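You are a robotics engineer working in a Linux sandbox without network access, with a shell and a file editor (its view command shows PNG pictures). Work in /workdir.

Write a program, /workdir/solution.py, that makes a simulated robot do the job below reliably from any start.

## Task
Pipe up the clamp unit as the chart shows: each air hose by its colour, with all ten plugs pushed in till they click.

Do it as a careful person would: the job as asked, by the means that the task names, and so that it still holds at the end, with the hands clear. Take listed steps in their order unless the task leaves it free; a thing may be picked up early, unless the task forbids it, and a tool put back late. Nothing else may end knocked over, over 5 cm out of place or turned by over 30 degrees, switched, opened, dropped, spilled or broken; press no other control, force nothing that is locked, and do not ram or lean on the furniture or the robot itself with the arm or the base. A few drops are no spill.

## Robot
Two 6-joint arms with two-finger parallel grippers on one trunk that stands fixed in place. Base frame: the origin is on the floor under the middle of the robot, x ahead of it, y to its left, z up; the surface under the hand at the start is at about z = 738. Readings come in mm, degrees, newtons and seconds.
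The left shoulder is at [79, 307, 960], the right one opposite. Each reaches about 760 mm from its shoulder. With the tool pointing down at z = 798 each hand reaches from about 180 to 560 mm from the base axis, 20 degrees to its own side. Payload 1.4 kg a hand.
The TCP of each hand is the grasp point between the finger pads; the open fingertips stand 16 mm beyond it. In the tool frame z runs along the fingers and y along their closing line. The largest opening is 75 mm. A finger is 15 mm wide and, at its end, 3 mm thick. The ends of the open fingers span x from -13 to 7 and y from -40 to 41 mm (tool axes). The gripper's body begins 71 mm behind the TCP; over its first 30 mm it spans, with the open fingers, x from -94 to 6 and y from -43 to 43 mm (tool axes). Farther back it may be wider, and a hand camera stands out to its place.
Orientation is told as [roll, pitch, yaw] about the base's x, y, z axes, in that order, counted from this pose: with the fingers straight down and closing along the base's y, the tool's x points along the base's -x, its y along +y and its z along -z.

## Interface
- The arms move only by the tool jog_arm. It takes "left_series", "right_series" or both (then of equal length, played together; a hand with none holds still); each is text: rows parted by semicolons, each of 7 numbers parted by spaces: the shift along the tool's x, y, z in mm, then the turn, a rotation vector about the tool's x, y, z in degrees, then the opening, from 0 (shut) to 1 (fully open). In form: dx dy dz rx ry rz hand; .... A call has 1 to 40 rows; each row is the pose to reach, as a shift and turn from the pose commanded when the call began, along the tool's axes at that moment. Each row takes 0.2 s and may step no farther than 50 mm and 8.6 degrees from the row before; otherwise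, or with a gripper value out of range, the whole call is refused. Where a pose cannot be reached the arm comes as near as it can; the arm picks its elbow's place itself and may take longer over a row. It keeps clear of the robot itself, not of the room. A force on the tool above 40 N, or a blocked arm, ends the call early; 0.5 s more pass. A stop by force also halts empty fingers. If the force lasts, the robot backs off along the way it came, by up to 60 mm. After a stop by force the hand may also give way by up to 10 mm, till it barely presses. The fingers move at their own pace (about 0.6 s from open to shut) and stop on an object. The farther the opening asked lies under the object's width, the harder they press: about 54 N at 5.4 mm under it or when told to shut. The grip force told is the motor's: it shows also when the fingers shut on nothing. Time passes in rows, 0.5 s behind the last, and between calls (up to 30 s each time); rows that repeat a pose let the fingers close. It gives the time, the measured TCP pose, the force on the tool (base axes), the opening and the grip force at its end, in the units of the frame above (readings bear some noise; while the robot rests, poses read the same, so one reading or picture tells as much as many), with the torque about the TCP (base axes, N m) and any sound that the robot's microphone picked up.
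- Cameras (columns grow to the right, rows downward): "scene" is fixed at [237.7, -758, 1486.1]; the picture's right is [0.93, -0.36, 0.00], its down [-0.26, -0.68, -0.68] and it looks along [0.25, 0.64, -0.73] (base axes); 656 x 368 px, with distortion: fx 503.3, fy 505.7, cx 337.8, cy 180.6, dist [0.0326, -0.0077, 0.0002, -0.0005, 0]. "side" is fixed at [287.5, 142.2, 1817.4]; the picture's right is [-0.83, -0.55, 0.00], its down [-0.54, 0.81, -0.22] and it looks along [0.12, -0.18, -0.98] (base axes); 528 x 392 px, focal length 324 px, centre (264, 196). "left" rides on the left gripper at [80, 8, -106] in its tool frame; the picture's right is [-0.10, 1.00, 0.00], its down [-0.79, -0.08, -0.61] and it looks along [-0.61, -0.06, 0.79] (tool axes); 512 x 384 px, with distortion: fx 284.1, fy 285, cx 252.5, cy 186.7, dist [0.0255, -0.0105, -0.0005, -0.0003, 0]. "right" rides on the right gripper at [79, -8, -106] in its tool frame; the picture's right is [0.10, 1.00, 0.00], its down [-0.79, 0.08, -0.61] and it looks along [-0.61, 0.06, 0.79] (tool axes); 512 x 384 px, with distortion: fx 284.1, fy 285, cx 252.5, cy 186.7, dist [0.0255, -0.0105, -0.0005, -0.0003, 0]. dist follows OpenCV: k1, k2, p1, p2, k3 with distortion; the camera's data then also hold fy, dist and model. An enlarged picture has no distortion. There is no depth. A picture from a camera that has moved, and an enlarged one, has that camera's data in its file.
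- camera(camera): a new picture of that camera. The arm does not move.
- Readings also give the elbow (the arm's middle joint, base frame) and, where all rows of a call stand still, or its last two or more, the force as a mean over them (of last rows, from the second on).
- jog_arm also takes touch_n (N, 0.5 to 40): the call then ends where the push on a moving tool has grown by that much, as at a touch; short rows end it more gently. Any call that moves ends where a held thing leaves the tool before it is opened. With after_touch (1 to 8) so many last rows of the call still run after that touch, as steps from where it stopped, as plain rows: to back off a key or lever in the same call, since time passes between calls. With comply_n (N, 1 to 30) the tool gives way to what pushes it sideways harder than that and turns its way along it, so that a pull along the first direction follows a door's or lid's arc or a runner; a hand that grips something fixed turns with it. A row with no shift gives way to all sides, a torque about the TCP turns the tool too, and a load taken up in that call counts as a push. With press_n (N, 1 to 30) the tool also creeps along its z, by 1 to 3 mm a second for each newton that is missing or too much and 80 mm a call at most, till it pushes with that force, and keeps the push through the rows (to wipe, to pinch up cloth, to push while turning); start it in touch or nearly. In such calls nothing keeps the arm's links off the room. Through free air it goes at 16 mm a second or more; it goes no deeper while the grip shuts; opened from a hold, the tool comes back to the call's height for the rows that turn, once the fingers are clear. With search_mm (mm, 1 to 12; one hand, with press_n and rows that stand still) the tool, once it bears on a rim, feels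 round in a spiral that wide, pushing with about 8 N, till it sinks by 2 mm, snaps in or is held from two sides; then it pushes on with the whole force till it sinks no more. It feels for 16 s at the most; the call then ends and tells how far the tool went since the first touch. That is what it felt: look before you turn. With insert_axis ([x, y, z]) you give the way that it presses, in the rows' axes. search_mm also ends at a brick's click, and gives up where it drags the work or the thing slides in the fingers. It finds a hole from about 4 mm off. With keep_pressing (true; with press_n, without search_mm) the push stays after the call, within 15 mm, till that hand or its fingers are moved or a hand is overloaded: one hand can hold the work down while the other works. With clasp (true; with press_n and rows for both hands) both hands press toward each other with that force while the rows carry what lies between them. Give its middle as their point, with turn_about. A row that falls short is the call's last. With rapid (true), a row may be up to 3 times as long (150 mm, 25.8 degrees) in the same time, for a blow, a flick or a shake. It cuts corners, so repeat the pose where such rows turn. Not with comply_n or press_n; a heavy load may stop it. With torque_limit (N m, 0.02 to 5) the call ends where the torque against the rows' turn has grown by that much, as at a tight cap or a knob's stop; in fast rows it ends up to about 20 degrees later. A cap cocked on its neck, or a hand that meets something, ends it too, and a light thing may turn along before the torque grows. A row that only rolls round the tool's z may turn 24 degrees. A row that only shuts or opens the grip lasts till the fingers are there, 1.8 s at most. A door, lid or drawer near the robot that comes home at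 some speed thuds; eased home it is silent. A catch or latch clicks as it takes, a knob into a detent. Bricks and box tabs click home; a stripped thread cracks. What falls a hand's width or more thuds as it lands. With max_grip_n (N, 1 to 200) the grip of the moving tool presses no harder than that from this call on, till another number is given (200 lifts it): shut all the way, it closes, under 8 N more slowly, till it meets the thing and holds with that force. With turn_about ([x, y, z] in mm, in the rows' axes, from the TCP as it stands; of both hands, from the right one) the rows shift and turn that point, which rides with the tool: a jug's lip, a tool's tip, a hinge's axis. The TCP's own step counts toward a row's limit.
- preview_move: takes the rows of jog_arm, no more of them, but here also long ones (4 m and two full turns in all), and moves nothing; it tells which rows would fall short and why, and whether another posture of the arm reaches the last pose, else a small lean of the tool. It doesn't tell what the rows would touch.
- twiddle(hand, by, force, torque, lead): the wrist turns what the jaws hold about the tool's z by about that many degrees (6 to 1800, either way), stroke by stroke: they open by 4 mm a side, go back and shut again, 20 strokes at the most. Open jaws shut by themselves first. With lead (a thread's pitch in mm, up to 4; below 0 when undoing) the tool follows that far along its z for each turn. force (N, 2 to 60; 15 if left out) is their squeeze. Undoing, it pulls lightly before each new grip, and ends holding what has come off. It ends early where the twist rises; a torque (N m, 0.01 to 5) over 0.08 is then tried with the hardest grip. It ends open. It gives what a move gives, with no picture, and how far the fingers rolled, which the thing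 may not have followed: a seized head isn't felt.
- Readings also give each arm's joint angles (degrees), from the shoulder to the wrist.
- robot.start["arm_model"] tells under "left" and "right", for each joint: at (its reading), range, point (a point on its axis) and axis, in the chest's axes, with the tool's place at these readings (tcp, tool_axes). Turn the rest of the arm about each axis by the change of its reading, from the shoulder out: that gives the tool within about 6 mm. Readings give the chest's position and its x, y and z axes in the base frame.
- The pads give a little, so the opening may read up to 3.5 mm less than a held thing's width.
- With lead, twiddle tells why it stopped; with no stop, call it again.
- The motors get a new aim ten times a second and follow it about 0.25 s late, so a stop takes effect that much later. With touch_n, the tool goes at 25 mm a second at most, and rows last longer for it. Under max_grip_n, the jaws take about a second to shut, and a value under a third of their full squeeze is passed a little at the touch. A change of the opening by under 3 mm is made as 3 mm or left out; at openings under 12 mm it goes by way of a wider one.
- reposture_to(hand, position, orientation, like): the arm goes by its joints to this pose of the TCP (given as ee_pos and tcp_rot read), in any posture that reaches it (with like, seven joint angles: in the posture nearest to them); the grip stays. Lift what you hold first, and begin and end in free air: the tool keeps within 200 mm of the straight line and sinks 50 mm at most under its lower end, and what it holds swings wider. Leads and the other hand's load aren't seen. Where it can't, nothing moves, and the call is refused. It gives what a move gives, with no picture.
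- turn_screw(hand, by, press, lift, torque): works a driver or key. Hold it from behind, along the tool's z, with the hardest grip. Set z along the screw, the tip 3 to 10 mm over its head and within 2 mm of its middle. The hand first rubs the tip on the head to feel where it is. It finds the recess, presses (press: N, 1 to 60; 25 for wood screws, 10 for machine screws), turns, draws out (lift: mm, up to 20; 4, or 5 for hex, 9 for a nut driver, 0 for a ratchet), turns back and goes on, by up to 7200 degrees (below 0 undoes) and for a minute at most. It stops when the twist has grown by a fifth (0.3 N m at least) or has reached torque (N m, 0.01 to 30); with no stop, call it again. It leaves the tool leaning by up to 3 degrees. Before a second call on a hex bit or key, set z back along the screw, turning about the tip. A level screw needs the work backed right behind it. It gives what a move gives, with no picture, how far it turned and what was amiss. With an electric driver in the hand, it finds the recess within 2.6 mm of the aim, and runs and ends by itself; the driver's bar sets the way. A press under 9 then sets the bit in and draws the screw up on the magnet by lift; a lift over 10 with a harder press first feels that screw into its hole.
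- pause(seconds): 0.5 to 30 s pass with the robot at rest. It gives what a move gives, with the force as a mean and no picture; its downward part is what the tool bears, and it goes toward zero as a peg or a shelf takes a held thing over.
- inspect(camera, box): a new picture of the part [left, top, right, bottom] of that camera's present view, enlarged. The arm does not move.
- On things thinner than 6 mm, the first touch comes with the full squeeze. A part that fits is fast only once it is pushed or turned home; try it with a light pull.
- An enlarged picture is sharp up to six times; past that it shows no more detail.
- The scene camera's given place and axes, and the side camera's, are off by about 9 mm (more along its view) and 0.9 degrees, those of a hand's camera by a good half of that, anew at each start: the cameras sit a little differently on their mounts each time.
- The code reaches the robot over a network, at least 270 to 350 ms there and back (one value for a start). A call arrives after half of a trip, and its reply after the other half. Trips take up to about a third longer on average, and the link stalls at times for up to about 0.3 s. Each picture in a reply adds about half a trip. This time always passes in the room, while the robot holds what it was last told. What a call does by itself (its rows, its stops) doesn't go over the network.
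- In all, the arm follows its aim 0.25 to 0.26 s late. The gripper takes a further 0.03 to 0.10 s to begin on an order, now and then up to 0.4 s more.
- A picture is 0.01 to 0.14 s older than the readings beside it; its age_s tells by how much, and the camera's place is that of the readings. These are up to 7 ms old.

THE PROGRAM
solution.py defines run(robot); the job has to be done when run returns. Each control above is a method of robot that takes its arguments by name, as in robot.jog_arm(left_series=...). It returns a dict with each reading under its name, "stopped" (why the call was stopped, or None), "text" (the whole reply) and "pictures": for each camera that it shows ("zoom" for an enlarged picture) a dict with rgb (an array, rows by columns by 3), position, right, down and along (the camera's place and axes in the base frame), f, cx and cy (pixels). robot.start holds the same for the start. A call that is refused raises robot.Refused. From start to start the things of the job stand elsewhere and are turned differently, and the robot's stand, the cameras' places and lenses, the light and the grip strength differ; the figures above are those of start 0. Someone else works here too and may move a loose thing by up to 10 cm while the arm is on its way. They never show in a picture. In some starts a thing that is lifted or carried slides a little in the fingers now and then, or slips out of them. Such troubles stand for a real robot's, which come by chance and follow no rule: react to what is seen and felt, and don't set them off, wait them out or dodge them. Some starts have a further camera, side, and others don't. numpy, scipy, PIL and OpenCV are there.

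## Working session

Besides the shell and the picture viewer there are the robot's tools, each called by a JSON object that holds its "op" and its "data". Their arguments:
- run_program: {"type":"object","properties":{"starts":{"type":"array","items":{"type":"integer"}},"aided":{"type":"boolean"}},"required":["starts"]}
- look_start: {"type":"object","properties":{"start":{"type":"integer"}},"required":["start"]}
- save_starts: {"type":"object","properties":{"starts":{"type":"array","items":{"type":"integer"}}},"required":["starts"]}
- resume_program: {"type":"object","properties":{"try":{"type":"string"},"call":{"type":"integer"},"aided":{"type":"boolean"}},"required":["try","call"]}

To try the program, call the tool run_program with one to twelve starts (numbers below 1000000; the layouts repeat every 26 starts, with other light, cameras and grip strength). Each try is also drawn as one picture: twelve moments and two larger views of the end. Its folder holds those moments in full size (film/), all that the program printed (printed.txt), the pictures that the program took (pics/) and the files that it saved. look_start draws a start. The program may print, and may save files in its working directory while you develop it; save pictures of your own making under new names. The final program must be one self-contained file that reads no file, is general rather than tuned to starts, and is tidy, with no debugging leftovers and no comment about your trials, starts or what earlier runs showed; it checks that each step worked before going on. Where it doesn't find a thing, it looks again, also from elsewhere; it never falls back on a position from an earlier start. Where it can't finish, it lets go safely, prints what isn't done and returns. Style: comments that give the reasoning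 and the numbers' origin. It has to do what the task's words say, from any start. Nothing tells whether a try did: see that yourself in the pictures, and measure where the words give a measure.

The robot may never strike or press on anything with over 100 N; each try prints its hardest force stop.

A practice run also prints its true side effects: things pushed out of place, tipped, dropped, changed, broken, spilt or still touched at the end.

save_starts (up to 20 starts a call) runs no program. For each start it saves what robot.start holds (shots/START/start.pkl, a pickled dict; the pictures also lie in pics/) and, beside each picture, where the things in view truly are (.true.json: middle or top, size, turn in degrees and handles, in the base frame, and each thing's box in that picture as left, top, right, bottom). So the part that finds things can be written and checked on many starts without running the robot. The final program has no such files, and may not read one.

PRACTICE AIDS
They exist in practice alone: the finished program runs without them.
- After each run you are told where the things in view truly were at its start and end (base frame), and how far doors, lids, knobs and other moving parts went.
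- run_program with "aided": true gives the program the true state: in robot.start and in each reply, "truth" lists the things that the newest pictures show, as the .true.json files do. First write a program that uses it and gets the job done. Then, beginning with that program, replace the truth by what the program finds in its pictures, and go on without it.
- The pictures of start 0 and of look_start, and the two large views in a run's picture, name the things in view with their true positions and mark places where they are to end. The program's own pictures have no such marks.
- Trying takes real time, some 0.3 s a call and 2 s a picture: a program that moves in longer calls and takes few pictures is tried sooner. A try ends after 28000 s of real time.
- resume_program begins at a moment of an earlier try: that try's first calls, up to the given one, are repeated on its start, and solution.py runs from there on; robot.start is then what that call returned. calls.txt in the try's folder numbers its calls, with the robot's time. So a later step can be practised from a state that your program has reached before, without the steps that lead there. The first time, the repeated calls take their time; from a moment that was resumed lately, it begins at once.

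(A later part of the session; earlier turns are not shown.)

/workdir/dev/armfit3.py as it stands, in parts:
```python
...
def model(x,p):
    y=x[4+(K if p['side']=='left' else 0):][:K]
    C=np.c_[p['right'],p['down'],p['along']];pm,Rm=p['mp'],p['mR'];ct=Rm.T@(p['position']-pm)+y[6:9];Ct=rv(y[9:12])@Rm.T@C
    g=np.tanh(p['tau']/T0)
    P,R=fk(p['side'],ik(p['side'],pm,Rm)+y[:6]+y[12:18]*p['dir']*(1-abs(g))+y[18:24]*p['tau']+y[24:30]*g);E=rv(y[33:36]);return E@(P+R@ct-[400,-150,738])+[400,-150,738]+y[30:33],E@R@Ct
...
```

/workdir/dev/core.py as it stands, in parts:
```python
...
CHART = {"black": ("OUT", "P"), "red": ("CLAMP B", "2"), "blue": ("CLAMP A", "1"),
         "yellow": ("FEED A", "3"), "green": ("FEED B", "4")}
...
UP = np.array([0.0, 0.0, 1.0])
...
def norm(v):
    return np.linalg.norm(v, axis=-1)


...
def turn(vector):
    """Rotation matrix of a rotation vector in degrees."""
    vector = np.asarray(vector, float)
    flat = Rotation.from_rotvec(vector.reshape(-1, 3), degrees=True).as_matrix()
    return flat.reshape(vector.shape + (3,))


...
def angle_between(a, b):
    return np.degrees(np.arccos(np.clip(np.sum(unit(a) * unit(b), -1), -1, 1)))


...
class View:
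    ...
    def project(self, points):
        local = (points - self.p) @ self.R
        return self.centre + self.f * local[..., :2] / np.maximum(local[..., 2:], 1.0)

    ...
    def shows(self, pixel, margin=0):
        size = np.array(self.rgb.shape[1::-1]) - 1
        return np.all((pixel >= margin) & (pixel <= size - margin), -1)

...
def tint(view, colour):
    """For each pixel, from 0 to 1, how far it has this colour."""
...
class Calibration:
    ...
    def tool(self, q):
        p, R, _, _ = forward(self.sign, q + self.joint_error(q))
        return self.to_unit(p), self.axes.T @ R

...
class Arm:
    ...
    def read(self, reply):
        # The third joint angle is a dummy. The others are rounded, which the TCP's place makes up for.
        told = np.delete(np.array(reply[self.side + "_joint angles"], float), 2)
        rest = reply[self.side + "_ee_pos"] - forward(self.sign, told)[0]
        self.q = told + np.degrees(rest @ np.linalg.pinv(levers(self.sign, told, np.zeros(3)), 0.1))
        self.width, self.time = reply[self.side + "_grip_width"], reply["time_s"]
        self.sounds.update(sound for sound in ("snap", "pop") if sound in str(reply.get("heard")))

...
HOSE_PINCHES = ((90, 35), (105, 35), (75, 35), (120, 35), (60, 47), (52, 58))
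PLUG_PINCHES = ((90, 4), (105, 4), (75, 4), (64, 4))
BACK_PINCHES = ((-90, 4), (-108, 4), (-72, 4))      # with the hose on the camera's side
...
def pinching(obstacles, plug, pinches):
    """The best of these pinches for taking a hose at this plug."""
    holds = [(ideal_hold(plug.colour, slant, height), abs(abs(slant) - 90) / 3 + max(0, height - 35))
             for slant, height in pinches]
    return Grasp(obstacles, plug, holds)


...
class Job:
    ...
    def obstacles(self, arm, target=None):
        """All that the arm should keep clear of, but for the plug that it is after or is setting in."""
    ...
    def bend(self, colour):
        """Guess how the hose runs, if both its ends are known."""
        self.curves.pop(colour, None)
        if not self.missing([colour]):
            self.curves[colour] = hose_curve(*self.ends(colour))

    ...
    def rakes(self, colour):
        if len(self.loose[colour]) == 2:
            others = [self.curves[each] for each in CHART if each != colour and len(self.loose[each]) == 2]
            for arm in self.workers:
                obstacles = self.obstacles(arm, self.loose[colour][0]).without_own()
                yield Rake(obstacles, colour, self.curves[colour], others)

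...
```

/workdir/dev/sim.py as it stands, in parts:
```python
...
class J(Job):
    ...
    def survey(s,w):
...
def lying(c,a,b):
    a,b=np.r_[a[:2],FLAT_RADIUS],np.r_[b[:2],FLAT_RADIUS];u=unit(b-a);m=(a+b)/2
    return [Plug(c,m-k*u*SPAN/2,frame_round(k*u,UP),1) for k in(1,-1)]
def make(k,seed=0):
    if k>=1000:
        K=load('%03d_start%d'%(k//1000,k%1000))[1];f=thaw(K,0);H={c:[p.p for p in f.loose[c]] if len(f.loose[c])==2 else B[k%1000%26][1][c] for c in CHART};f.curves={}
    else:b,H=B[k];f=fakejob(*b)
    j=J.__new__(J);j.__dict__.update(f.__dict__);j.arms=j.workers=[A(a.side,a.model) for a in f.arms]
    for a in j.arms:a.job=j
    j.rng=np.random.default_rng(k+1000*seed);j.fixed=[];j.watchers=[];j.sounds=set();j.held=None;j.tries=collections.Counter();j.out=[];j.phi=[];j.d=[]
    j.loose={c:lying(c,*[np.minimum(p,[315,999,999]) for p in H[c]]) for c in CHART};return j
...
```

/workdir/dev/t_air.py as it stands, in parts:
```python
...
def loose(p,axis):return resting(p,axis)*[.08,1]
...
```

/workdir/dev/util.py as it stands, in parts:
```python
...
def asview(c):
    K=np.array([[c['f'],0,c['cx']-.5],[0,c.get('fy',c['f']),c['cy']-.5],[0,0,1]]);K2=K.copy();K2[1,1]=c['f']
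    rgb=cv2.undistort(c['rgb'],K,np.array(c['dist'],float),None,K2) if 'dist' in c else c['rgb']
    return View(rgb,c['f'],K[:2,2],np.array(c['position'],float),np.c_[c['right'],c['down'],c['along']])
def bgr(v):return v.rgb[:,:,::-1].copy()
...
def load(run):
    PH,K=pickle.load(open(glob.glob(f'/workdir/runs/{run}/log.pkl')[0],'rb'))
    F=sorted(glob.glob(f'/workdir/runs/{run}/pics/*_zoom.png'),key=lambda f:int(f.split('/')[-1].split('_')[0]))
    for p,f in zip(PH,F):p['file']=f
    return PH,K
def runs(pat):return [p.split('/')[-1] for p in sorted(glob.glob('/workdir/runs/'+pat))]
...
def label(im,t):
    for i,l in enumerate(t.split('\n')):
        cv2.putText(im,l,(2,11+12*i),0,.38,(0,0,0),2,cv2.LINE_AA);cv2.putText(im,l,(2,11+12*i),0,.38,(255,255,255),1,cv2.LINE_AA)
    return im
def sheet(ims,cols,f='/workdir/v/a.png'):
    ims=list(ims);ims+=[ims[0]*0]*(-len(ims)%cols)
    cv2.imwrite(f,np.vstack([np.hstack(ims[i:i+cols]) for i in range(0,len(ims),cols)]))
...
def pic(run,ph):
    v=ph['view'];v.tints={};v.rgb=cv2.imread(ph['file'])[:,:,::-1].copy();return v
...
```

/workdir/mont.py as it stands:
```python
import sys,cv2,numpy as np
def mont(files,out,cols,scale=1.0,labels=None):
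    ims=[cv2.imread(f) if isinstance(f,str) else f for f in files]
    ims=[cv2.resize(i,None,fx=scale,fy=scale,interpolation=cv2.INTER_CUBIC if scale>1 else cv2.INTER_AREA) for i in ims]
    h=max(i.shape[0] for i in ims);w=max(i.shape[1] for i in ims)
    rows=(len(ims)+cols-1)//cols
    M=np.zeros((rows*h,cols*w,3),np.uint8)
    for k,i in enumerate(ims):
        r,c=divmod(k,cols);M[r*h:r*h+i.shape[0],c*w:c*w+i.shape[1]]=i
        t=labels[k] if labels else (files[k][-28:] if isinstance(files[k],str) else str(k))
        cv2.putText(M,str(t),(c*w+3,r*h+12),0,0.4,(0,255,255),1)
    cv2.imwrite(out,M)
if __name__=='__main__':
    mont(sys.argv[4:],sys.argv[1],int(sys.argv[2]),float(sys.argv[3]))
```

```bash
cd /workdir/dev; cat sim.py; cat t_boards.py; python3 - <<'EOF'
import pickle,numpy as np
B=pickle.load(open('boards.pkl','rb'));print(type(B),len(B));
print(list(B.items())[:2] if isinstance(B,dict) else B[:2])
EOF
ls ../shots | wc -l; ls ../runs/052_start628/pics | sed -n 1,12p
```

```text
# planning-level dry run: sim.py start[,start..] [seed]
from util import *
import core,collections
B=pickle.load(open('boards.pkl','rb'));az=lambda v:np.degrees(np.arctan2(v[...,1],v[...,0]))
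class A(Fake):
    def pose(s):return s.model.tool(s.q)
    def resync(s):pass
    def move(s,w,pace=1):
        j=s.job
        if j.held and j.anchor(j.held.colour):
            q=np.vstack([np.linspace(a,b,25) for a,b in zip([s.q,*w],w)]);p,R=s.model.tool(q);P=p+R@j.held.p;X=R@j.held.axis;an=seated_plug(j.held.colour,j.anchor(j.held.colour))
            H=az(apply(turn(unit(np.cross(X,UP))*angle_between(X,UP)[:,None]),-R[:,:,2]));j.phi+=list(H-az(an.p-P));j.d+=list(norm(an.at(HOSE_END+30)-P-(HOSE_END+30)*X))
        s.q=np.array(w[-1]);s.width=17 if j.held else s.opening;return True
    def grip(s,o,*a,**k):s.opening=s.width=o
    sweeps=Arm.sweeps;distance=Arm.distance
    def photo(s,*a):return s.job
class J(Job):
    def prepare(s):pass
    def check_seats(s):pass
    def look_closely(s,*a):pass
    def check_hold(s,*a):pass
    def push(s,*a):pass
    press=push
    def survey(s,w):
        for c in CHART:
            for p in s.loose[c]:p.score=1
            if len(s.loose[c])==1 and not s.anchor(c) and not s.standing(c):
                p=s.loose[c][0];s.loose[c]=lying(c,p.p,p.p+SPAN*unit(p.axis*[1,1,0]))
            elif s.anchor(c) and s.loose[c] and not s.standing(c) and not hasattr(s.loose[c][0],'ok'):
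                f=port_top(s.anchor(c))*[1,1,0];w=heading(az(s.loose[c][0].p-f)+s.rng.normal()*s.spread);t=np.radians(45+s.rng.normal()*5)
                s.loose[c]=[Plug(c,f+(180+np.degrees(t))*w+21*UP,frame_round(np.cos(t)*UP-np.sin(t)*w,UP),1)];s.loose[c][0].ok=1;s.out.append('@%.0f'%az(w))
            s.bend(c)
        s.burdens={c:[] for c in CHART}
    def take(s,g):g.arm.q=g.q;s.held=g.hold;g.arm.width=17;g.arm.opening=0
    def enter(s,arm,port,side):arm.move([arm.model.joints(*tool_for(s.held,seated_plug(s.held.colour,port).p,UP,side))]);s.out.append('s%.0f'%az(side))
    def fetch(s,r):
        Job.fetch(s,r);p=r.arm.model.tool(r.q)[0];d=(p[-2]-p[1])*[.8,.8,0];s.loose[r.colour]=lying(r.colour,*[x.p+d for x in s.loose[r.colour]])
    def step(s,o):
        s.phi=[];s.d=[];s.spread=15 if isinstance(o,Grasp) else 4
        s.out.append('| %s%s:%s %.0f'%(o.colour[:3],'>'+o.port[0]+o.port[1:][-1:] if isinstance(o,Grasp) else ' '+type(o).__name__,o.arm.side[0] if hasattr(o,'arm') else '',o.cost))
        try:Job.step(s,o)
        finally:
            if s.phi:
                ph=np.unwrap(s.phi,period=360);ph-=ph[0]//360*360
                if abs(ph-180).max()>110 or max(s.d)>212:s.out.append('!phi%.0f/d%.0f'%(abs(ph-180).max(),max(s.d)))
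_lean=core.leaning
def lean(ob,held,spot,way,later):
    q=_lean(ob,held,spot,way,later);w=held.out_of(*ob.arm.model.tool(q));e=w.p+hanging_end(w.axis)-spot
    if norm(e)>45 or abs(az(way))>60:ob.arm.job.out.append('(aim%.0f miss%s lean%.0f/%.0f)'%(az(way),e.astype(int),az(w.axis),angle_between(w.axis,UP)))
    return q
core.leaning=lean
core.spot_end=lambda j,c,p:j.loose[c][0]
def lying(c,a,b):
    a,b=np.r_[a[:2],FLAT_RADIUS],np.r_[b[:2],FLAT_RADIUS];u=unit(b-a);m=(a+b)/2
    return [Plug(c,m-k*u*SPAN/2,frame_round(k*u,UP),1) for k in(1,-1)]
def make(k,seed=0):
    if k>=1000:
        K=load('%03d_start%d'%(k//1000,k%1000))[1];f=thaw(K,0);H={c:[p.p for p in f.loose[c]] if len(f.loose[c])==2 else B[k%1000%26][1][c] for c in CHART};f.curves={}
    else:b,H=B[k];f=fakejob(*b)
    j=J.__new__(J);j.__dict__.update(f.__dict__);j.arms=j.workers=[A(a.side,a.model) for a in f.arms]
    for a in j.arms:a.job=j
    j.rng=np.random.default_rng(k+1000*seed);j.fixed=[];j.watchers=[];j.sounds=set();j.held=None;j.tries=collections.Counter();j.out=[];j.phi=[];j.d=[]
    j.loose={c:lying(c,*[np.minimum(p,[315,999,999]) for p in H[c]]) for c in CHART};return j
if __name__=='__main__':
  for k in map(int,sys.argv[1].split(',')):
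    j=make(k,int(sys.argv[2]) if sys.argv[2:] else 0);t=time.time()
    core.print=lambda m:None if str(m).split()[0] in('taking','shifting','drawing','beginning') else j.out.append('<%s>'%str(m)[:26])
    j.survey([]);cr=' '.join('%.0f'%j.crowding(c,frozenset()) for c in CHART);t1=time.time()
    j.work();print(k,'n=%d'%len(j.seated),'[%s] %.0f+%.0fs'%(cr,t1-t,time.time()-t1),' '.join(j.out)[:900],flush=True)
from util import *
B={}
for k in [*range(26),*range(100,120),*range(300,320),*range(500,600)]:
    st=pickle.load(open(f'/workdir/shots/{k}/start.pkl','rb'))
    T={}
    for f in glob.glob(f'/workdir/shots/{k}/pics/*.true.json'):
        t=json.load(open(f));t=t if isinstance(t,list) else t['things']
        for x in t:T[(x['name'],tuple(x['centre']))]=x
    t=list(T.values())
    table=np.median([x['centre'][2] for x in t if 'plug' in x['name']])-7.8
    res=[]
    for n in [n for n in ("scene","side") if n in st["pictures"]]:
        v=asview(st['pictures'][n]);u=find_unit(v,738)
        if u is not None:
            R=v.R@u.R.T;o=v.p-R@u.p;o=v.p+(o-v.p)*(table-v.p[2])/(o[2]-v.p[2])
            res.append([*o,np.degrees(np.arctan2(R[1,0],R[0,0]))])
    if not res:print("no unit",k);continue
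    b=np.mean(res,0);Rb=turn([0,0,b[3]])
    H={c:[(np.array(x['centre'])-b[:3])@Rb for x in t if x['name']==c+' hose plug'] for c in CHART}
    B[k]=(b,H)
    r={c:int(min(norm((Rb@p+b[:3])[:2]-[60,s*300]) for p in H[c] for s in(1,-1))) for c in H if H[c]}
pickle.dump(B,open('boards.pkl','wb'))
<class 'dict'> 162
[(0, (array([ 406.38532369, -139.55112758,  738.2       ,   -2.61306274]), {'black': [array([151.86359223, 129.60946885,   7.8       ]), array([ 160.00699652, -202.36445326,    7.8       ])], 'red': [array([215.82126161,   0.39098516,   7.8       ]), array([ 212.97610368, -332.08443509,    7.8       ])], 'blue': [array([164.56038609, 224.28677039,   7.8       ]), array([ 190.68507401, -106.86651841,    7.8       ])], 'yellow': [array([233.12795016, 213.40149789,   7.8       ]), array([ 257.25471768, -117.84297239,    7.8       ])], 'green': [array([273.90699155, 197.24384386,   7.8       ]), array([ 305.02648047, -133.68149123,    7.8       ])]})), (1, (array([267.92925652,  11.22346999, 737.2       ,   5.47696752]), {'black': [array([174.65840016, 102.57444223,   7.8       ]), array([ 172.028956  , -228.68691383,    7.8       ])], 'red': [array([227.64830629,  89.4569025 ,   7.8       ]), array([ 255.16823836, -241.68151771,    7.8       ])], 'blue': [array([188.77086102, 228.80375123,   7.8       ]), array([ 193.10945939, -103.12572406,    7.8       ])], 'yellow': [array([238.80195346, 184.82773743,   7.8       ]), array([ 270.39906971, -145.69703054,    7.8       ])], 'green': [array([299.34657762, 124.7748567 ,   7.8       ]), array([ 296.71713346, -206.48649937,    7.8       ])]}))]
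166
000_left.json
000_left.png
000_right.json
000_right.png
000_scene.json
000_scene.png
000_side.json
000_side.png
008_zoom.json
008_zoom.png
012_zoom.json
012_zoom.png
```

```bash
cd /workdir/dev; cat > t.py <<'EOF'
from util import *
run='052_start628'
F=sorted(glob.glob(f'/workdir/runs/{run}/pics/*_zoom.json'),key=lambda f:int(f.split('/')[-1].split('_')[0]))
side=json.load(open(f'/workdir/runs/{run}/pics/000_side.json'));print(side)
ims=[];last=-99
for f in F:
    c=json.load(open(f))
    if norm(np.array(c['position'])-side['position'])<5 and c['f']<1500:
        n=int(f.split('/')[-1].split('_')[0])
        c['rgb']=cv2.imread(f[:-4]+'png')[:,:,::-1]
        v=asview(c)
        x,y=np.meshgrid(np.arange(830,540,-1.5),np.arange(300,-320,-1.5),indexing='ij')
        u=v.project(np.stack([x,y,x*0+750],-1))
        if v.shows(u).mean()>0.5 and n-last>12:
            last=n;ims.append(label(cv2.remap(bgr(v),*u.astype(np.float32).transpose(2,0,1),cv2.INTER_LINEAR),str(n)))
print(len(ims));sheet(ims[:21],3)
EOF
python3 t.py
```

```text
{'position': [381.6, 70.4, 1803.2], 'right': [0.5251, -0.8511, 0.0], 'down': [-0.8451, -0.5214, -0.118], 'along': [0.1004, 0.0619, -0.993], 'f': 459.6, 'cx': 264.0, 'cy': 196.0, 'age_s': 0.046}
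4
```

View /workdir/v/a.png

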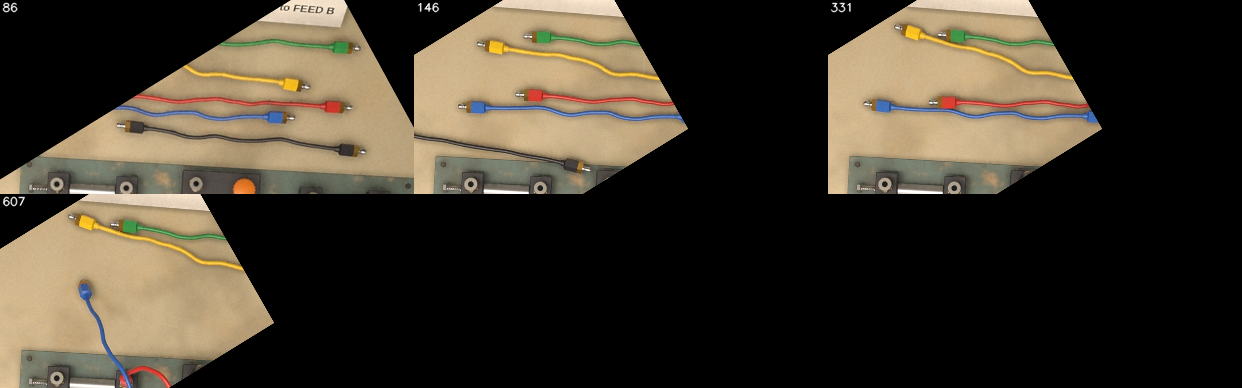

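```bash
cd /workdir/dev; export OMP_NUM_THREADS=1; cat > t_628.py <<'EOF'
from sim import *
b=np.array([456,-25,746.2,-2.5]);Rb=turn([0,0,b[3]])
raw={'black':[(633,103),(602,-227)],'blue':[(660,211),(650,-121)],'red':[(679,127),(667,-205)],'yellow':[(751,185),(698,-143)],'green':[(765,116),(755,-216)]}
U=lambda p:(np.r_[p,754]-b[:3])@Rb
B[628]=(b,{c:[U(p) for p in v] for c,v in raw.items()});pickle.dump(B,open('boards.pkl','wb'))
j=make(628);j.restarts=[];j.blanks=[];j.survey([])
def rep(j,c):
    for arm in j.workers:
        print(c,arm.side,[p.p[:2].round() for p in j.loose[c]],'pinch',[[round(min(9999,pinching(j.obstacles(arm,p),p,P).cost)) for P in(HOSE_PINCHES,PLUG_PINCHES,BACK_PINCHES)] for p in j.loose[c]],end=' ')
        r=[r for r in j.rakes(c) if r.arm is arm][0]
        print('rake %.0f'%r.cost,hasattr(r,'q') and (r.place.round(),r.q[1].round(),'pitch %.0f'%angle_between(arm.model.tool(r.q[1])[1][:,2],-UP)))
for c in CHART:rep(j,c)
j.loose['green']=lying('green',U((771,114)),U((777,-217)));j.bend('green');rep(j,'green')
EOF
python3 t_628.py
cat > t_rk.py <<'EOF'
from util import *
import re
for run in runs('0[345]*_start*'):
    try:T=open(f'/workdir/runs/{run}/trace.txt').read().split('\n')
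    except:continue
    L=[(int(l.split()[0]),l) for l in T if 'drawing the' in l]
    if not L:continue
    try:K=load(run)[1]
    except Exception as e:continue
    for n,l in L:
        c=l.split('drawing the ')[1].split()[0];side=l.split()[-2]
        i=[i for i,d in enumerate(K['jobs']) if d['n']<=n][-1]
        if i+1>=len(K['jobs']):continue
        a,b=K['jobs'][i],K['jobs'][i+1]
        C=[x for x in K['calls'] if n<x['n']<=b['n'] and 'move<fetch' in x['tag']]
        if len(C)<2:continue
        m=K[side];p,R=m.tool(C[0]['q']);tip=p+13*R[:,2]
        ca=a['curves'][c];k=norm(ca-tip).argmin();cb=b['curves'].get(c)
        if cb is not None:
            if norm(cb[0]-ca[0])>norm(cb[-1]-ca[0]):cb=cb[::-1]
            d='%4.0f'%(cb[k]-ca[k])[0]
        else:d='   ?'
        print(run,c[:3],side[0],'k%2d'%k,'pitch %2.0f'%angle_between(R[:,2],-UP),'elbow %.0f'%C[0]['q'][2],'tip',tip.round(),'behind %3.0f'%(np.sign((tip-ca[k])[0])*norm((tip-ca[k])[:2])),'moved',d)
EOF
python3 t_rk.py
```

```text
black left [array([171., 136.]), array([ 155., -196.])] pinch [[69, 9999, 49], [9999, 9999, 9999]] rake inf False
black right [array([171., 136.]), array([ 155., -196.])] pinch [[9999, 9999, 9999], [14, 12, 3]] rake inf False
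red left [array([216., 161.]), array([ 219., -171.])] pinch [[9999, 9999, 9999], [9999, 9999, 9999]] rake 182 (array([233.,  -4.,   0.]), array([24., 81., 45., -1., 86., 88.]), 'pitch 54')
red right [array([216., 161.]), array([ 219., -171.])] pinch [[9999, 9999, 9999], [68, 9999, 88]] rake 182 (array([233.,  -4.,   0.]), array([ 27.,  77.,  45.,  16.,  93., -86.]), 'pitch 42')
blue left [array([194., 245.]), array([198., -87.])] pinch [[39, 132, 77], [9999, 9999, 9999]] rake 75 (array([210., 191.,   0.]), array([ 18.,  73.,  45.,  34.,  92., -86.]), 'pitch 28')
blue right [array([194., 245.]), array([198., -87.])] pinch [[9999, 9999, 9999], [111, 9999, 86]] rake 195 (array([212.,  72.,   0.]), array([24., 79., 45.,  8., 86., 87.]), 'pitch 48')
yellow left [array([286., 223.]), array([ 247., -107.])] pinch [[9999, 9999, 9999], [9999, 9999, 9999]] rake 46 (array([292., 144.,   0.]), array([ 20.,  83.,  45.,  -6.,  94., -87.]), 'pitch 58')
yellow right [array([286., 223.]), array([ 247., -107.])] pinch [[9999, 9999, 9999], [9999, 9999, 9999]] rake 177 (array([279.,  26.,   0.]), array([19., 89., 31.,  1., 86., 88.]), 'pitch 58')
green left [array([303., 154.]), array([ 307., -178.])] pinch [[9999, 9999, 9999], [9999, 9999, 9999]] rake inf False
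green right [array([303., 154.]), array([ 307., -178.])] pinch [[9999, 9999, 9999], [9999, 9999, 9999]] rake 45 (array([ 322., -123.,    0.]), array([ 7., 85., 41., -4., 86., 88.]), 'pitch 58')
green left [array([309., 153.]), array([ 329., -178.])] pinch [[9999, 9999, 9999], [9999, 9999, 9999]] rake inf False
green right [array([309., 153.]), array([ 329., -178.])] pinch [[9999, 9999, 9999], [9999, 9999, 9999]] rake inf False
030_start0 gre r k17 pitch 41 elbow 47 tip [294.  41.   9.] behind  10 moved -117
030_start12 bla l k20 pitch 30 elbow 45 tip [180. -75.   3.] behind   9 moved  -35
030_start12 yel l k38 pitch 37 elbow 46 tip [273. 213.   3.] behind  13 moved -112
030_start12 yel l k32 pitch 14 elbow 46 tip [183. 222.   3.] behind  13 moved  -11
030_start12 gre l k16 pitch 58 elbow 38 tip [304. -14.   8.] behind  14 moved  -46
030_start12 gre l k32 pitch 36 elbow 45 tip [257.  75.   8.] behind  16 moved  -26
030_start12 red r k20 pitch 45 elbow 45 tip [ 244. -114.    5.] behind  12 moved  -54
030_start12 gre l k11 pitch 40 elbow 46 tip [246. -10.   8.] behind  13 moved  -15
030_start12 red r k 8 pitch 28 elbow 46 tip [ 213. -210.    4.] behind   8 moved  -72
030_start12 gre r k 6 pitch 51 elbow 44 tip [238. -62.   9.] behind  14 moved  -32
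030_start12 red l k35 pitch 26 elbow 46 tip [188. -19.   8.] behind  14 moved  -25
030_start14 gre l k20 pitch 51 elbow 46 tip [ 243. -132.    5.] behind  14 moved  -74
030_start17 blu r k26 pitch 37 elbow 45 tip [191.  27.   3.] behind  13 moved  -33
030_start17 yel r k 5 pitch 57 elbow 43 tip [243.  58.   7.] behind  16 moved  -72
030_start17 yel l k32 pitch 44 elbow 46 tip [187. 148.   3.] behind  12 moved  -31
030_start17 gre r k 5 pitch 58 elbow 29 tip [316. -86.   6.] behind  17 moved -167
030_start17 gre r k26 pitch 30 elbow 46 tip [186. -21.   2.] behind  12 moved  -41
030_start20 yel r k28 pitch 56 elbow 46 tip [262.  16.   3.] behind  14 moved  -32
030_start20 red r k 5 pitch 36 elbow 47 tip [ 258. -123.    7.] behind  15 moved  -43
030_start20 yel l k 5 pitch 23 elbow 47 tip [191. 170.   8.] behind  12 moved  -19
030_start20 yel l k 8 pitch 22 elbow 46 tip [179. 128.   7.] behind   7 moved  -22
030_start20 red r k10 pitch 48 elbow 46 tip [260. -20.   7.] behind  15 moved  -26
030_start20 red l k 2 pitch 54 elbow 46 tip [267.  48.   7.] behind  15 moved  -41
030_start20 gre r k19 pitch 51 elbow 46 tip [ 316. -152.    4.] behind  15 moved -111
030_start20 yel r k15 pitch 48 elbow 45 tip [185. 105.   2.] behind  14 moved   -7
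030_start20 red r k14 pitch 19 elbow 46 tip [ 193. -133.    1.] behind   9 moved  -31
030_start20 blu l k21 pitch 35 elbow 45 tip [206.  47.   7.] behind  12 moved  -46
030_start20 yel r k 2 pitch 23 elbow 45 tip [184. -57.   7.] behind  10 moved  -15
030_start24 yel r k32 pitch 27 elbow 47 tip [259. -74.   1.] behind  -4 moved   -0
030_start24 yel r k35 pitch 25 elbow 45 tip [ 267. -100.    5.] behind   8 moved   -1
030_start24 yel r k32 pitch 21 elbow 46 tip [ 257. -129.    1.] behind  -3 moved   -3
030_start24 yel l k 6 pitch 55 elbow 45 tip [321.  72.   7.] behind  16 moved    0
030_start3 yel r k20 pitch 27 elbow 46 tip [276. 108.   8.] behind  11 moved  -89
032_start12 red r k23 pitch 44 elbow 46 tip [ 243. -120.    8.] behind  13 moved  -58
032_start12 yel l k24 pitch 24 elbow 46 tip [224. 243.   7.] behind   9 moved  -39
032_start14 gre r k38 pitch 56 elbow 46 tip [ 247. -234.    7.] behind  15 moved  -68
032_start14 gre r k20 pitch 58 elbow 24 tip [ 244. -144.    9.] behind  17 moved  -64
032_start14 gre l k 5 pitch 37 elbow 46 tip [225. -73.   9.] behind  16 moved  -53
032_start17 yel l k38 pitch 54 elbow 46 tip [225. 210.   7.] behind  14 moved  -62
032_start17 yel l k23 pitch 49 elbow 45 tip [205. 151.   7.] behind  14 moved  -23
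032_start17 yel r k 8 pitch 54 elbow 46 tip [216.  84.   8.] behind  13 moved  -31
032_start17 gre r k 5 pitch 57 elbow 29 tip [314. -85.   6.] behind  15 moved -152
032_start20 gre r k20 pitch 52 elbow 46 tip [ 320. -153.    5.] behind  12 moved -145
032_start4 yel r k23 pitch 56 elbow 39 tip [266.  24.   7.] behind  13 moved  -74
032_start4 gre r k38 pitch 57 elbow 37 tip [ 318. -114.    7.] behind  14 moved -159
032_start4 gre r k29 pitch 39 elbow 46 tip [231. -37.   3.] behind   7 moved  -48
035_start12 red r k17 pitch 44 elbow 45 tip [ 245. -125.    9.] behind  15 moved  -60
035_start12 yel l k35 pitch 39 elbow 45 tip [283. 171.  16.] behind  20 moved  -99
035_start12 gre l k29 pitch 45 elbow 46 tip [280.  53.   3.] behind  13 moved -100
035_start4 red r k32 pitch 30 elbow 46 tip [ 227. -115.    8.] behind  10 moved  -31
035_start4 yel r k23 pitch 57 elbow 41 tip [265.  26.   8.] behind  14 moved  -69
035_start4 gre r k38 pitch 57 elbow 38 tip [ 318. -115.    8.] behind  14 moved -160
035_start8 yel r k19 pitch  1 elbow 60 tip [299. 100.   8.] behind  11 moved  -95
037_start112 gre r k20 pitch  1 elbow 94 tip [251.  19.   8.] behind   9 moved  -48
037_start112 gre l k 5 pitch  8 elbow 47 tip [211. 119.   8.] behind  11 moved  -22
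037_start112 gre r k29 pitch  0 elbow 106 tip [202.  38.   3.] behind  13 moved  -10
037_start112 gre r k35 pitch  1 elbow 116 tip [200. -49.   3.] behind  10 moved  -32
037_start320 yel r k20 pitch  1 elbow 71 tip [284.  86.   4.] behind  15 moved  -88
037_start320 yel r k29 pitch  0 elbow 88 tip [205. 130.   4.] behind  13 moved  -36
037_start320 yel l k32 pitch  6 elbow 46 tip [197. 118.   7.] behind   7 moved  -21
037_start320 yel r k17 pitch  1 elbow 102 tip [199.  65.   2.] behind  15 moved  -39
037_start320 yel l k 8 pitch  1 elbow 46 tip [196. 158.   1.] behind   4 moved  -23
037_start320 yel r k 2 pitch  1 elbow 65 tip [204. 204.   2.] behind  14 moved    0
037_start8 gre r k29 pitch  1 elbow 96 tip [246.   5.   8.] behind   2 moved  -47
038_start401 yel l k 2 pitch 55 elbow 45 tip [267. 255.   8.] behind  17 moved  -92
038_start401 red r k28 pitch 28 elbow 45 tip [ 221. -133.    8.] behind   8 moved  -42
038_start401 gre r k38 pitch 52 elbow 45 tip [286. -64.   6.] behind  15 moved -115
038_start402 red r k24 pitch 47 elbow 46 tip [ 245. -100.    9.] behind  11 moved  -62
038_start402 yel l k14 pitch 37 elbow 46 tip [265. 102.   7.] behind  13 moved  -74
038_start402 gre l k 5 pitch 48 elbow 45 tip [292.  50.   5.] behind  13 moved -120
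038_start407 gre l k18 pitch 58 elbow 41 tip [338. -20.   8.] behind  14 moved -101
038_start407 gre l k23 pitch 33 elbow 46 tip [236.  -6.   8.] behind  12 moved  -40
038_start407 gre l k11 pitch 44 elbow 46 tip [213. -70.   8.] behind  14 moved  -25
038_start407 gre l k38 pitch 20 elbow 47 tip [206.  37.   3.] behind  13 moved  -38
038_start407 gre l k 9 pitch  1 elbow 73 tip [208. 240.   8.] behind   6 moved  -23
038_start407 gre l k 2 pitch  0 elbow 47 tip [234. 196.   3.] behind  16 moved  -63
038_start8 gre r k21 pitch  0 elbow 94 tip [255.  15.   3.] behind  12 moved  -58
038_start8 yel r k25 pitch  1 elbow 74 tip [275.  87.   8.] behind  11 moved  -86
038_start8 yel r k11 pitch  1 elbow 105 tip [198.  49.   3.] behind  10 moved  -19
038_start8 yel r k 2 pitch  1 elbow 112 tip [206. -29.   3.] behind  10 moved  -34
044_start320 gre r k15 pitch  1 elbow 93 tip [260.  14.   3.] behind  12 moved  -70
044_start320 gre r k 5 pitch  1 elbow 118 tip [200. -79.   3.] behind  10 moved  -31
044_start320 gre r k38 pitch  1 elbow 84 tip [205. 142.  10.] behind  14 moved  -34
044_start320 gre r k20 pitch  1 elbow 51 tip [217. 227.   2.] behind  14 moved  -44
044_start320 gre l k 4 pitch  6 elbow 45 tip [206. 126.   8.] behind  15 moved  -18
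044_start320 gre r k20 pitch  1 elbow 100 tip [222.  36.   2.] behind  10 moved  -46
044_start320 gre r k 8 pitch  1 elbow 97 tip [197.  91.   2.] behind  11 moved  -21
044_start320 gre l k29 pitch  1 elbow 80 tip [200. 336.   4.] behind  11 moved  -16
044_start320 gre r k18 pitch 13 elbow 47 tip [200. 321.   2.] behind  11 moved  -23
044_start320 gre l k32 pitch  1 elbow 53 tip [237. 279.   4.] behind   7 moved  -33
044_start407 gre l k22 pitch 56 elbow 45 tip [307. -37.   8.] behind  14 moved  -44
044_start505 gre l k28 pitch 40 elbow 46 tip [311.  32.   8.] behind  13 moved -123
044_start585 yel r k35 pitch  1 elbow 71 tip [285. 116.   7.] behind  10 moved  -71
044_start585 yel r k38 pitch  1 elbow 94 tip [212. 165.   2.] behind  12 moved  -34
044_start585 yel r k32 pitch  2 elbow 103 tip [195.  98.   8.] behind   6 moved  -17
044_start585 yel r k20 pitch  1 elbow 105 tip [199.  62.   3.] behind  10 moved  -27
044_start585 yel r k11 pitch  2 elbow 104 tip [198.  20.   8.] behind   8 moved  -22
044_start585 yel r k 5 pitch  1 elbow 104 tip [197. -12.   8.] behind   8 moved  -21
044_start585 yel r k19 pitch  1 elbow 84 tip [202. 252.   7.] behind   9 moved  -19
044_start585 yel r k 4 pitch  1 elbow 91 tip [212. 194.   7.] behind  13 moved  -28
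044_start585 yel r k20 pitch  2 elbow 69 tip [224. 278.   2.] behind  10 moved  -34
044_start585 yel r k23 pitch  1 elbow 87 tip [193. 250.   2.] behind  13 moved   -3
044_start585 yel r k32 pitch  1 elbow 76 tip [199. 292.   2.] behind   9 moved   -0
044_start585 yel r k26 pitch  1 elbow 82 tip [199. 262.   2.] behind  10 moved    0
044_start585 yel r k31 pitch  1 elbow 76 tip [199. 290.   2.] behind  10 moved    0
044_start585 yel r k24 pitch  1 elbow 87 tip [191. 253.   2.] behind  13 moved    0
044_start585 yel r k32 pitch  2 elbow 76 tip [199. 291.   2.] behind   9 moved    0
044_start585 yel r k26 pitch  2 elbow 83 tip [197. 261.   2.] behind   9 moved    0
044_start585 yel r k32 pitch  1 elbow 76 tip [202. 292.   2.] behind  12 moved  199
044_start585 yel r k23 pitch  0 elbow 46 tip [328. 142.   1.] behind  12 moved    0
044_start585 yel r k23 pitch  0 elbow 46 tip [328. 140.   1.] behind  10 moved    0
044_start585 yel r k23 pitch  1 elbow 46 tip [326. 140.   1.] behind   9 moved    0
044_start585 yel r k20 pitch  1 elbow 59 tip [302. 148.   2.] behind   9 moved    0
044_start596 gre r k18 pitch 39 elbow 46 tip [310. -80.   6.] behind  11 moved    5
045_start502 yel r k35 pitch 42 elbow 46 tip [281. -32.   8.] behind  12 moved  -13
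045_start502 yel r k35 pitch 32 elbow 45 tip [262. -71.   4.] behind  13 moved  -16
045_start502 yel r k35 pitch 30 elbow 46 tip [243. -50.   3.] behind  10 moved  -70
045_start602 yel l k29 pitch 52 elbow 45 tip [279. 103.   4.] behind  13 moved    7
045_start602 yel l k23 pitch 54 elbow 45 tip [282.  96.   3.] behind  13 moved    5
045_start602 yel l k 9 pitch 57 elbow 46 tip [300. 138.   6.] behind  14 moved  -64
045_start602 red l k 8 pitch 48 elbow 45 tip [225.  -2.   2.] behind  14 moved  -32
045_start608 red r k38 pitch 48 elbow 45 tip [224.  68.   8.] behind  13 moved  -43
045_start608 yel r k38 pitch 47 elbow 45 tip [298. -55.   6.] behind  13 moved  -68
045_start608 gre r k 3 pitch 42 elbow 46 tip [ 339. -218.    8.] behind  14 moved  -80
046_start511 gre l k29 pitch 51 elbow 46 tip [308. -19.   8.] behind  14 moved  -66
046_start528 red r k27 pitch 33 elbow 45 tip [234. -63.   7.] behind  11 moved  -44
046_start528 yel r k 2 pitch 53 elbow 45 tip [280.  -4.   7.] behind  15 moved  -90
046_start537 gre l k20 pitch 55 elbow 46 tip [310. -30.   7.] behind   8 moved  -76
048_start502 yel l k 5 pitch 50 elbow 45 tip [270. 217.   4.] behind  11 moved    3
048_start502 yel r k32 pitch 43 elbow 45 tip [278. -12.   9.] behind  15 moved  -32
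048_start511 gre l k17 pitch 50 elbow 46 tip [306. -20.   8.] behind  12 moved -116
048_start537 gre l k20 pitch 57 elbow 45 tip [313. -34.   8.] behind  16 moved  -28
048_start574 gre l k19 pitch 57 elbow 38 tip [326. -77.   6.] behind  12 moved    7
048_start574 gre l k35 pitch 44 elbow 46 tip [332. -21.   7.] behind  11 moved  -70
050_start505 red r k14 pitch 53 elbow 46 tip [ 227. -141.    8.] behind  15 moved  -44
050_start511 gre l k17 pitch 51 elbow 45 tip [308. -20.   8.] behind  14 moved -114
050_start574 gre l k32 pitch 57 elbow 43 tip [315. -80.   7.] behind  12 moved  -24
050_start574 gre l k23 pitch 57 elbow 39 tip [ 293. -100.    7.] behind  10 moved  -38
050_start614 gre r k28 pitch 59 elbow 36 tip [329. -56.  14.] behind  17 moved  -93
050_start614 gre r k20 pitch 22 elbow 46 tip [ 212. -132.    6.] behind   8 moved  -18
051_start537 gre l k20 pitch 55 elbow 46 tip [310. -30.   7.] behind   9 moved -111
051_start615 gre r k38 pitch 55 elbow 45 tip [ 345. -137.    9.] behind  15 moved -162
051_start618 gre r k17 pitch 52 elbow 45 tip [ 317. -144.    5.] behind  14 moved -125
051_start619 gre r k 2 pitch 55 elbow 45 tip [ 313. -138.    8.] behind  17 moved -140
```

```bash
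cd /workdir/dev; export OMP_NUM_THREADS=1; grep -n "def tint" -B3 -A28 ../src/*.py | cut -d- -f3- | cut -c1-150; cat > t.py <<'EOF'
from util import *
ims=[]
for run,c in(('045_start602','yellow'),('048_start502','yellow'),('048_start574','green'),('044_start596','green')):
    T=open(f'/workdir/runs/{run}/trace.txt').read().split('\n');n=[int(l.split()[0]) for l in T if 'drawing the '+c in l][0]
    PH,K=load(run);a=[d for d in K['jobs'] if d['n']<=n][-1]
    ph=[p for p in PH if p['call']<=n and p['tag'].startswith('survey')][-1];v=pic(run,ph)
    x,y=np.meshgrid(np.arange(350,190,-.8),np.arange(240,-240,-.8),indexing='ij');u=v.project(np.stack([x,y,x*0+4],-1)).astype(np.float32)
    im=cv2.remap(bgr(v),u[...,0],u[...,1],cv2.INTER_LINEAR);t=cv2.remap((255*tint(v,c)).astype(np.uint8),u[...,0],u[...,1],cv2.INTER_LINEAR)
    for p in a['curves'][c]:cv2.circle(im,(int((240-p[1])/.8),int((350-p[0])/.8)),1,(255,0,255),-1)
    side=[l for l in T if 'drawing the '+c in l][0].split()[-2]
    C=[x for x in K['calls'] if n<x['n'] and 'move<fetch' in x['tag']];p,R=K[side].tool(C[0]['q']);p=p+16*R[:,2];cv2.circle(im,(int((240-p[1])/.8),int((350-p[0])/.8)),3,(0,0,0),-1)
    ims+=[label(im,run+' '+ph['side']),cv2.cvtColor(t,cv2.COLOR_GRAY2BGR)]
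sheet(ims,2)
EOF
python3 t.py
```

```text
    return np.stack([np.cross(y, z), y, np.broadcast_to(z, y.shape)], -1)


../src/d_plug.py:38:def tint(view, colour):
    """For each pixel, from 0 to 1, how far it has this colour."""
    if colour not in view.tints:
        hue, saturation, value = cv2.split(cv2.cvtColor(blur(view.rgb, 0.6), cv2.COLOR_RGB2HSV))
        chroma = saturation * value
        if colour == "black":                               # mid grey where it mirrors a lamp
            share = np.clip((150 - value) / 65, 0, 1) * np.clip((22 - chroma) / 10, 0, 1)
        else:
            middle, tolerance, least = PAINTS[colour]
            glare = (value > 235) & (abs(hue - 55) < 8)     # brass then turns pale lemon
            share = (np.clip((tolerance - abs((hue - middle + 180) % 360 - 180)) / 8, 0, 1)
                     * np.clip((chroma / (value + 5) + 0.3 * glare - least) / 0.11, 0, 1))
        view.tints[colour] = cv2.morphologyEx(share.astype(np.float32), cv2.MORPH_CLOSE, disc(1))
    return view.tints[colour]


def colour_match(view, colour, distance):
    """A function that tells, from 0 to 1, how well plugs at p with these axes fit the picture's colours."""
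    sigma = max(0.5, 0.6 * view.f / distance)
    own, brass = tint(view, colour), tint(view, "brass")
    layers = blur(np.dstack([own, brass]), sigma)
    # Each patch: heights, offsets across, the radius it lies on, then weights for own colour and brass.
    patches = [((-3.5, 0.5, 4.5, 8.5, 12.5), (-6.8, -3, 3, 6.8), 8.3, (0.40, 0)),
               ((-10.7, -8.5, -6.3), (-6.8, -3, 0, 3, 6.8), 8.3, (0, 0.40)),
               ((18, 22, 26, 30), (-1.5, 1.5), 0, (0.20, 0)),
               ((-3, 2, 7, 12), (-10.5, 10.5), 0, (-0.15, 0)),
               ((19, 23), (-7.5, 7.5), 0, (-0.15, 0)),
               ((-11, -8.5, -6), (-10.5, 10.5), 0, (0, -0.15)),
               ((-16,), (-7.5, 7.5), 0, (-0.05, -0.10)),
```

View /workdir/v/a.png

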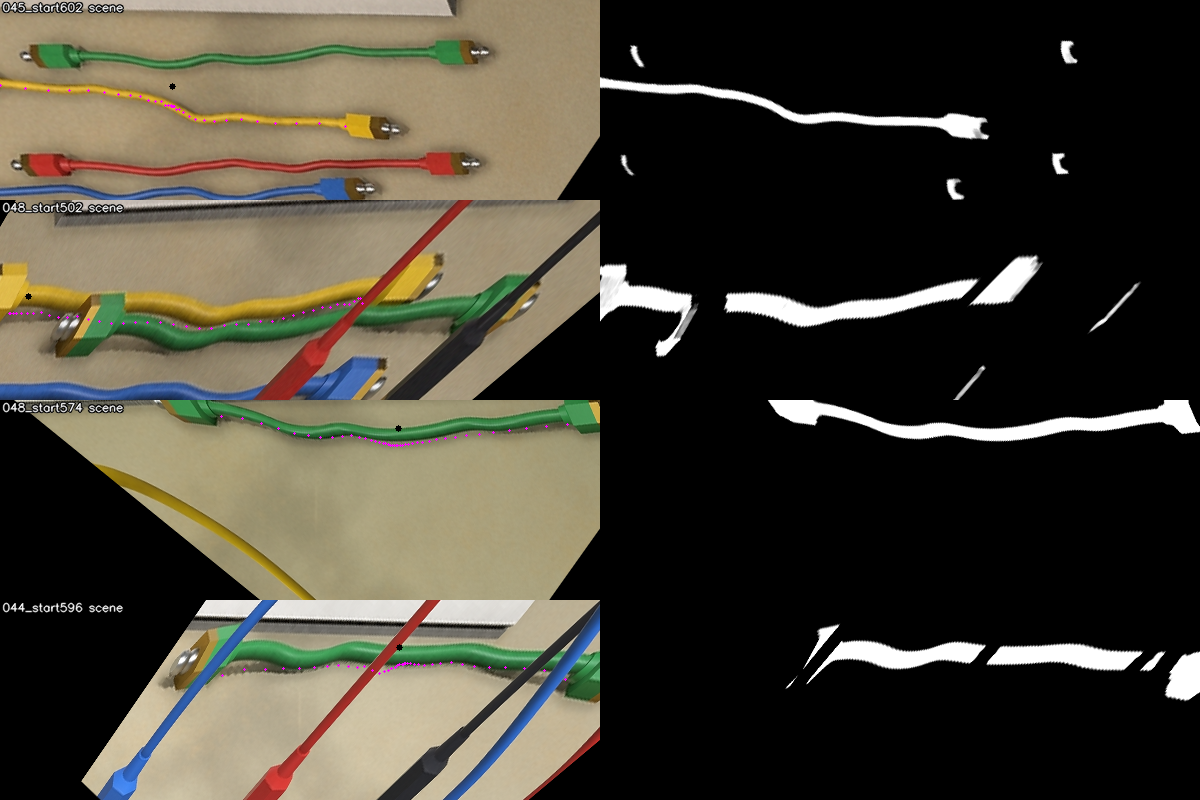

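```bash
cd /workdir/dev; cat > t.py <<'EOF'
from util import *
run='052_start628'
F=sorted(glob.glob(f'/workdir/runs/{run}/pics/*_zoom.json'),key=lambda f:int(f.split('/')[-1].split('_')[0]))
side=json.load(open(f'/workdir/runs/{run}/pics/000_scene.json'))
tm={int(l.split()[0]):l.split()[1] for l in open(f'/workdir/runs/{run}/calls.txt')}
ims=[];last=-99
for f in F:
    c=json.load(open(f))
    if norm(np.array(c['position'])-side['position'])<5:
        n=int(f.split('/')[-1].split('_')[0])
        c['rgb']=cv2.imread(f[:-4]+'png')[:,:,::-1]
        v=asview(c)
        x,y=np.meshgrid(np.arange(830,560,-1.5),np.arange(300,-320,-1.5),indexing='ij')
        u=v.project(np.stack([x,y,x*0+750],-1))
        if v.shows(u).mean()>0.55 and v.shows(v.project(np.array([765,-216,750.]))) and n-last>20:
            last=n;ims.append(label(cv2.remap(bgr(v),*u.astype(np.float32).transpose(2,0,1),cv2.INTER_LINEAR),str(n)))
print(len(ims));sheet(ims[:21],3)
EOF
python3 t.py
```

```text
11
```

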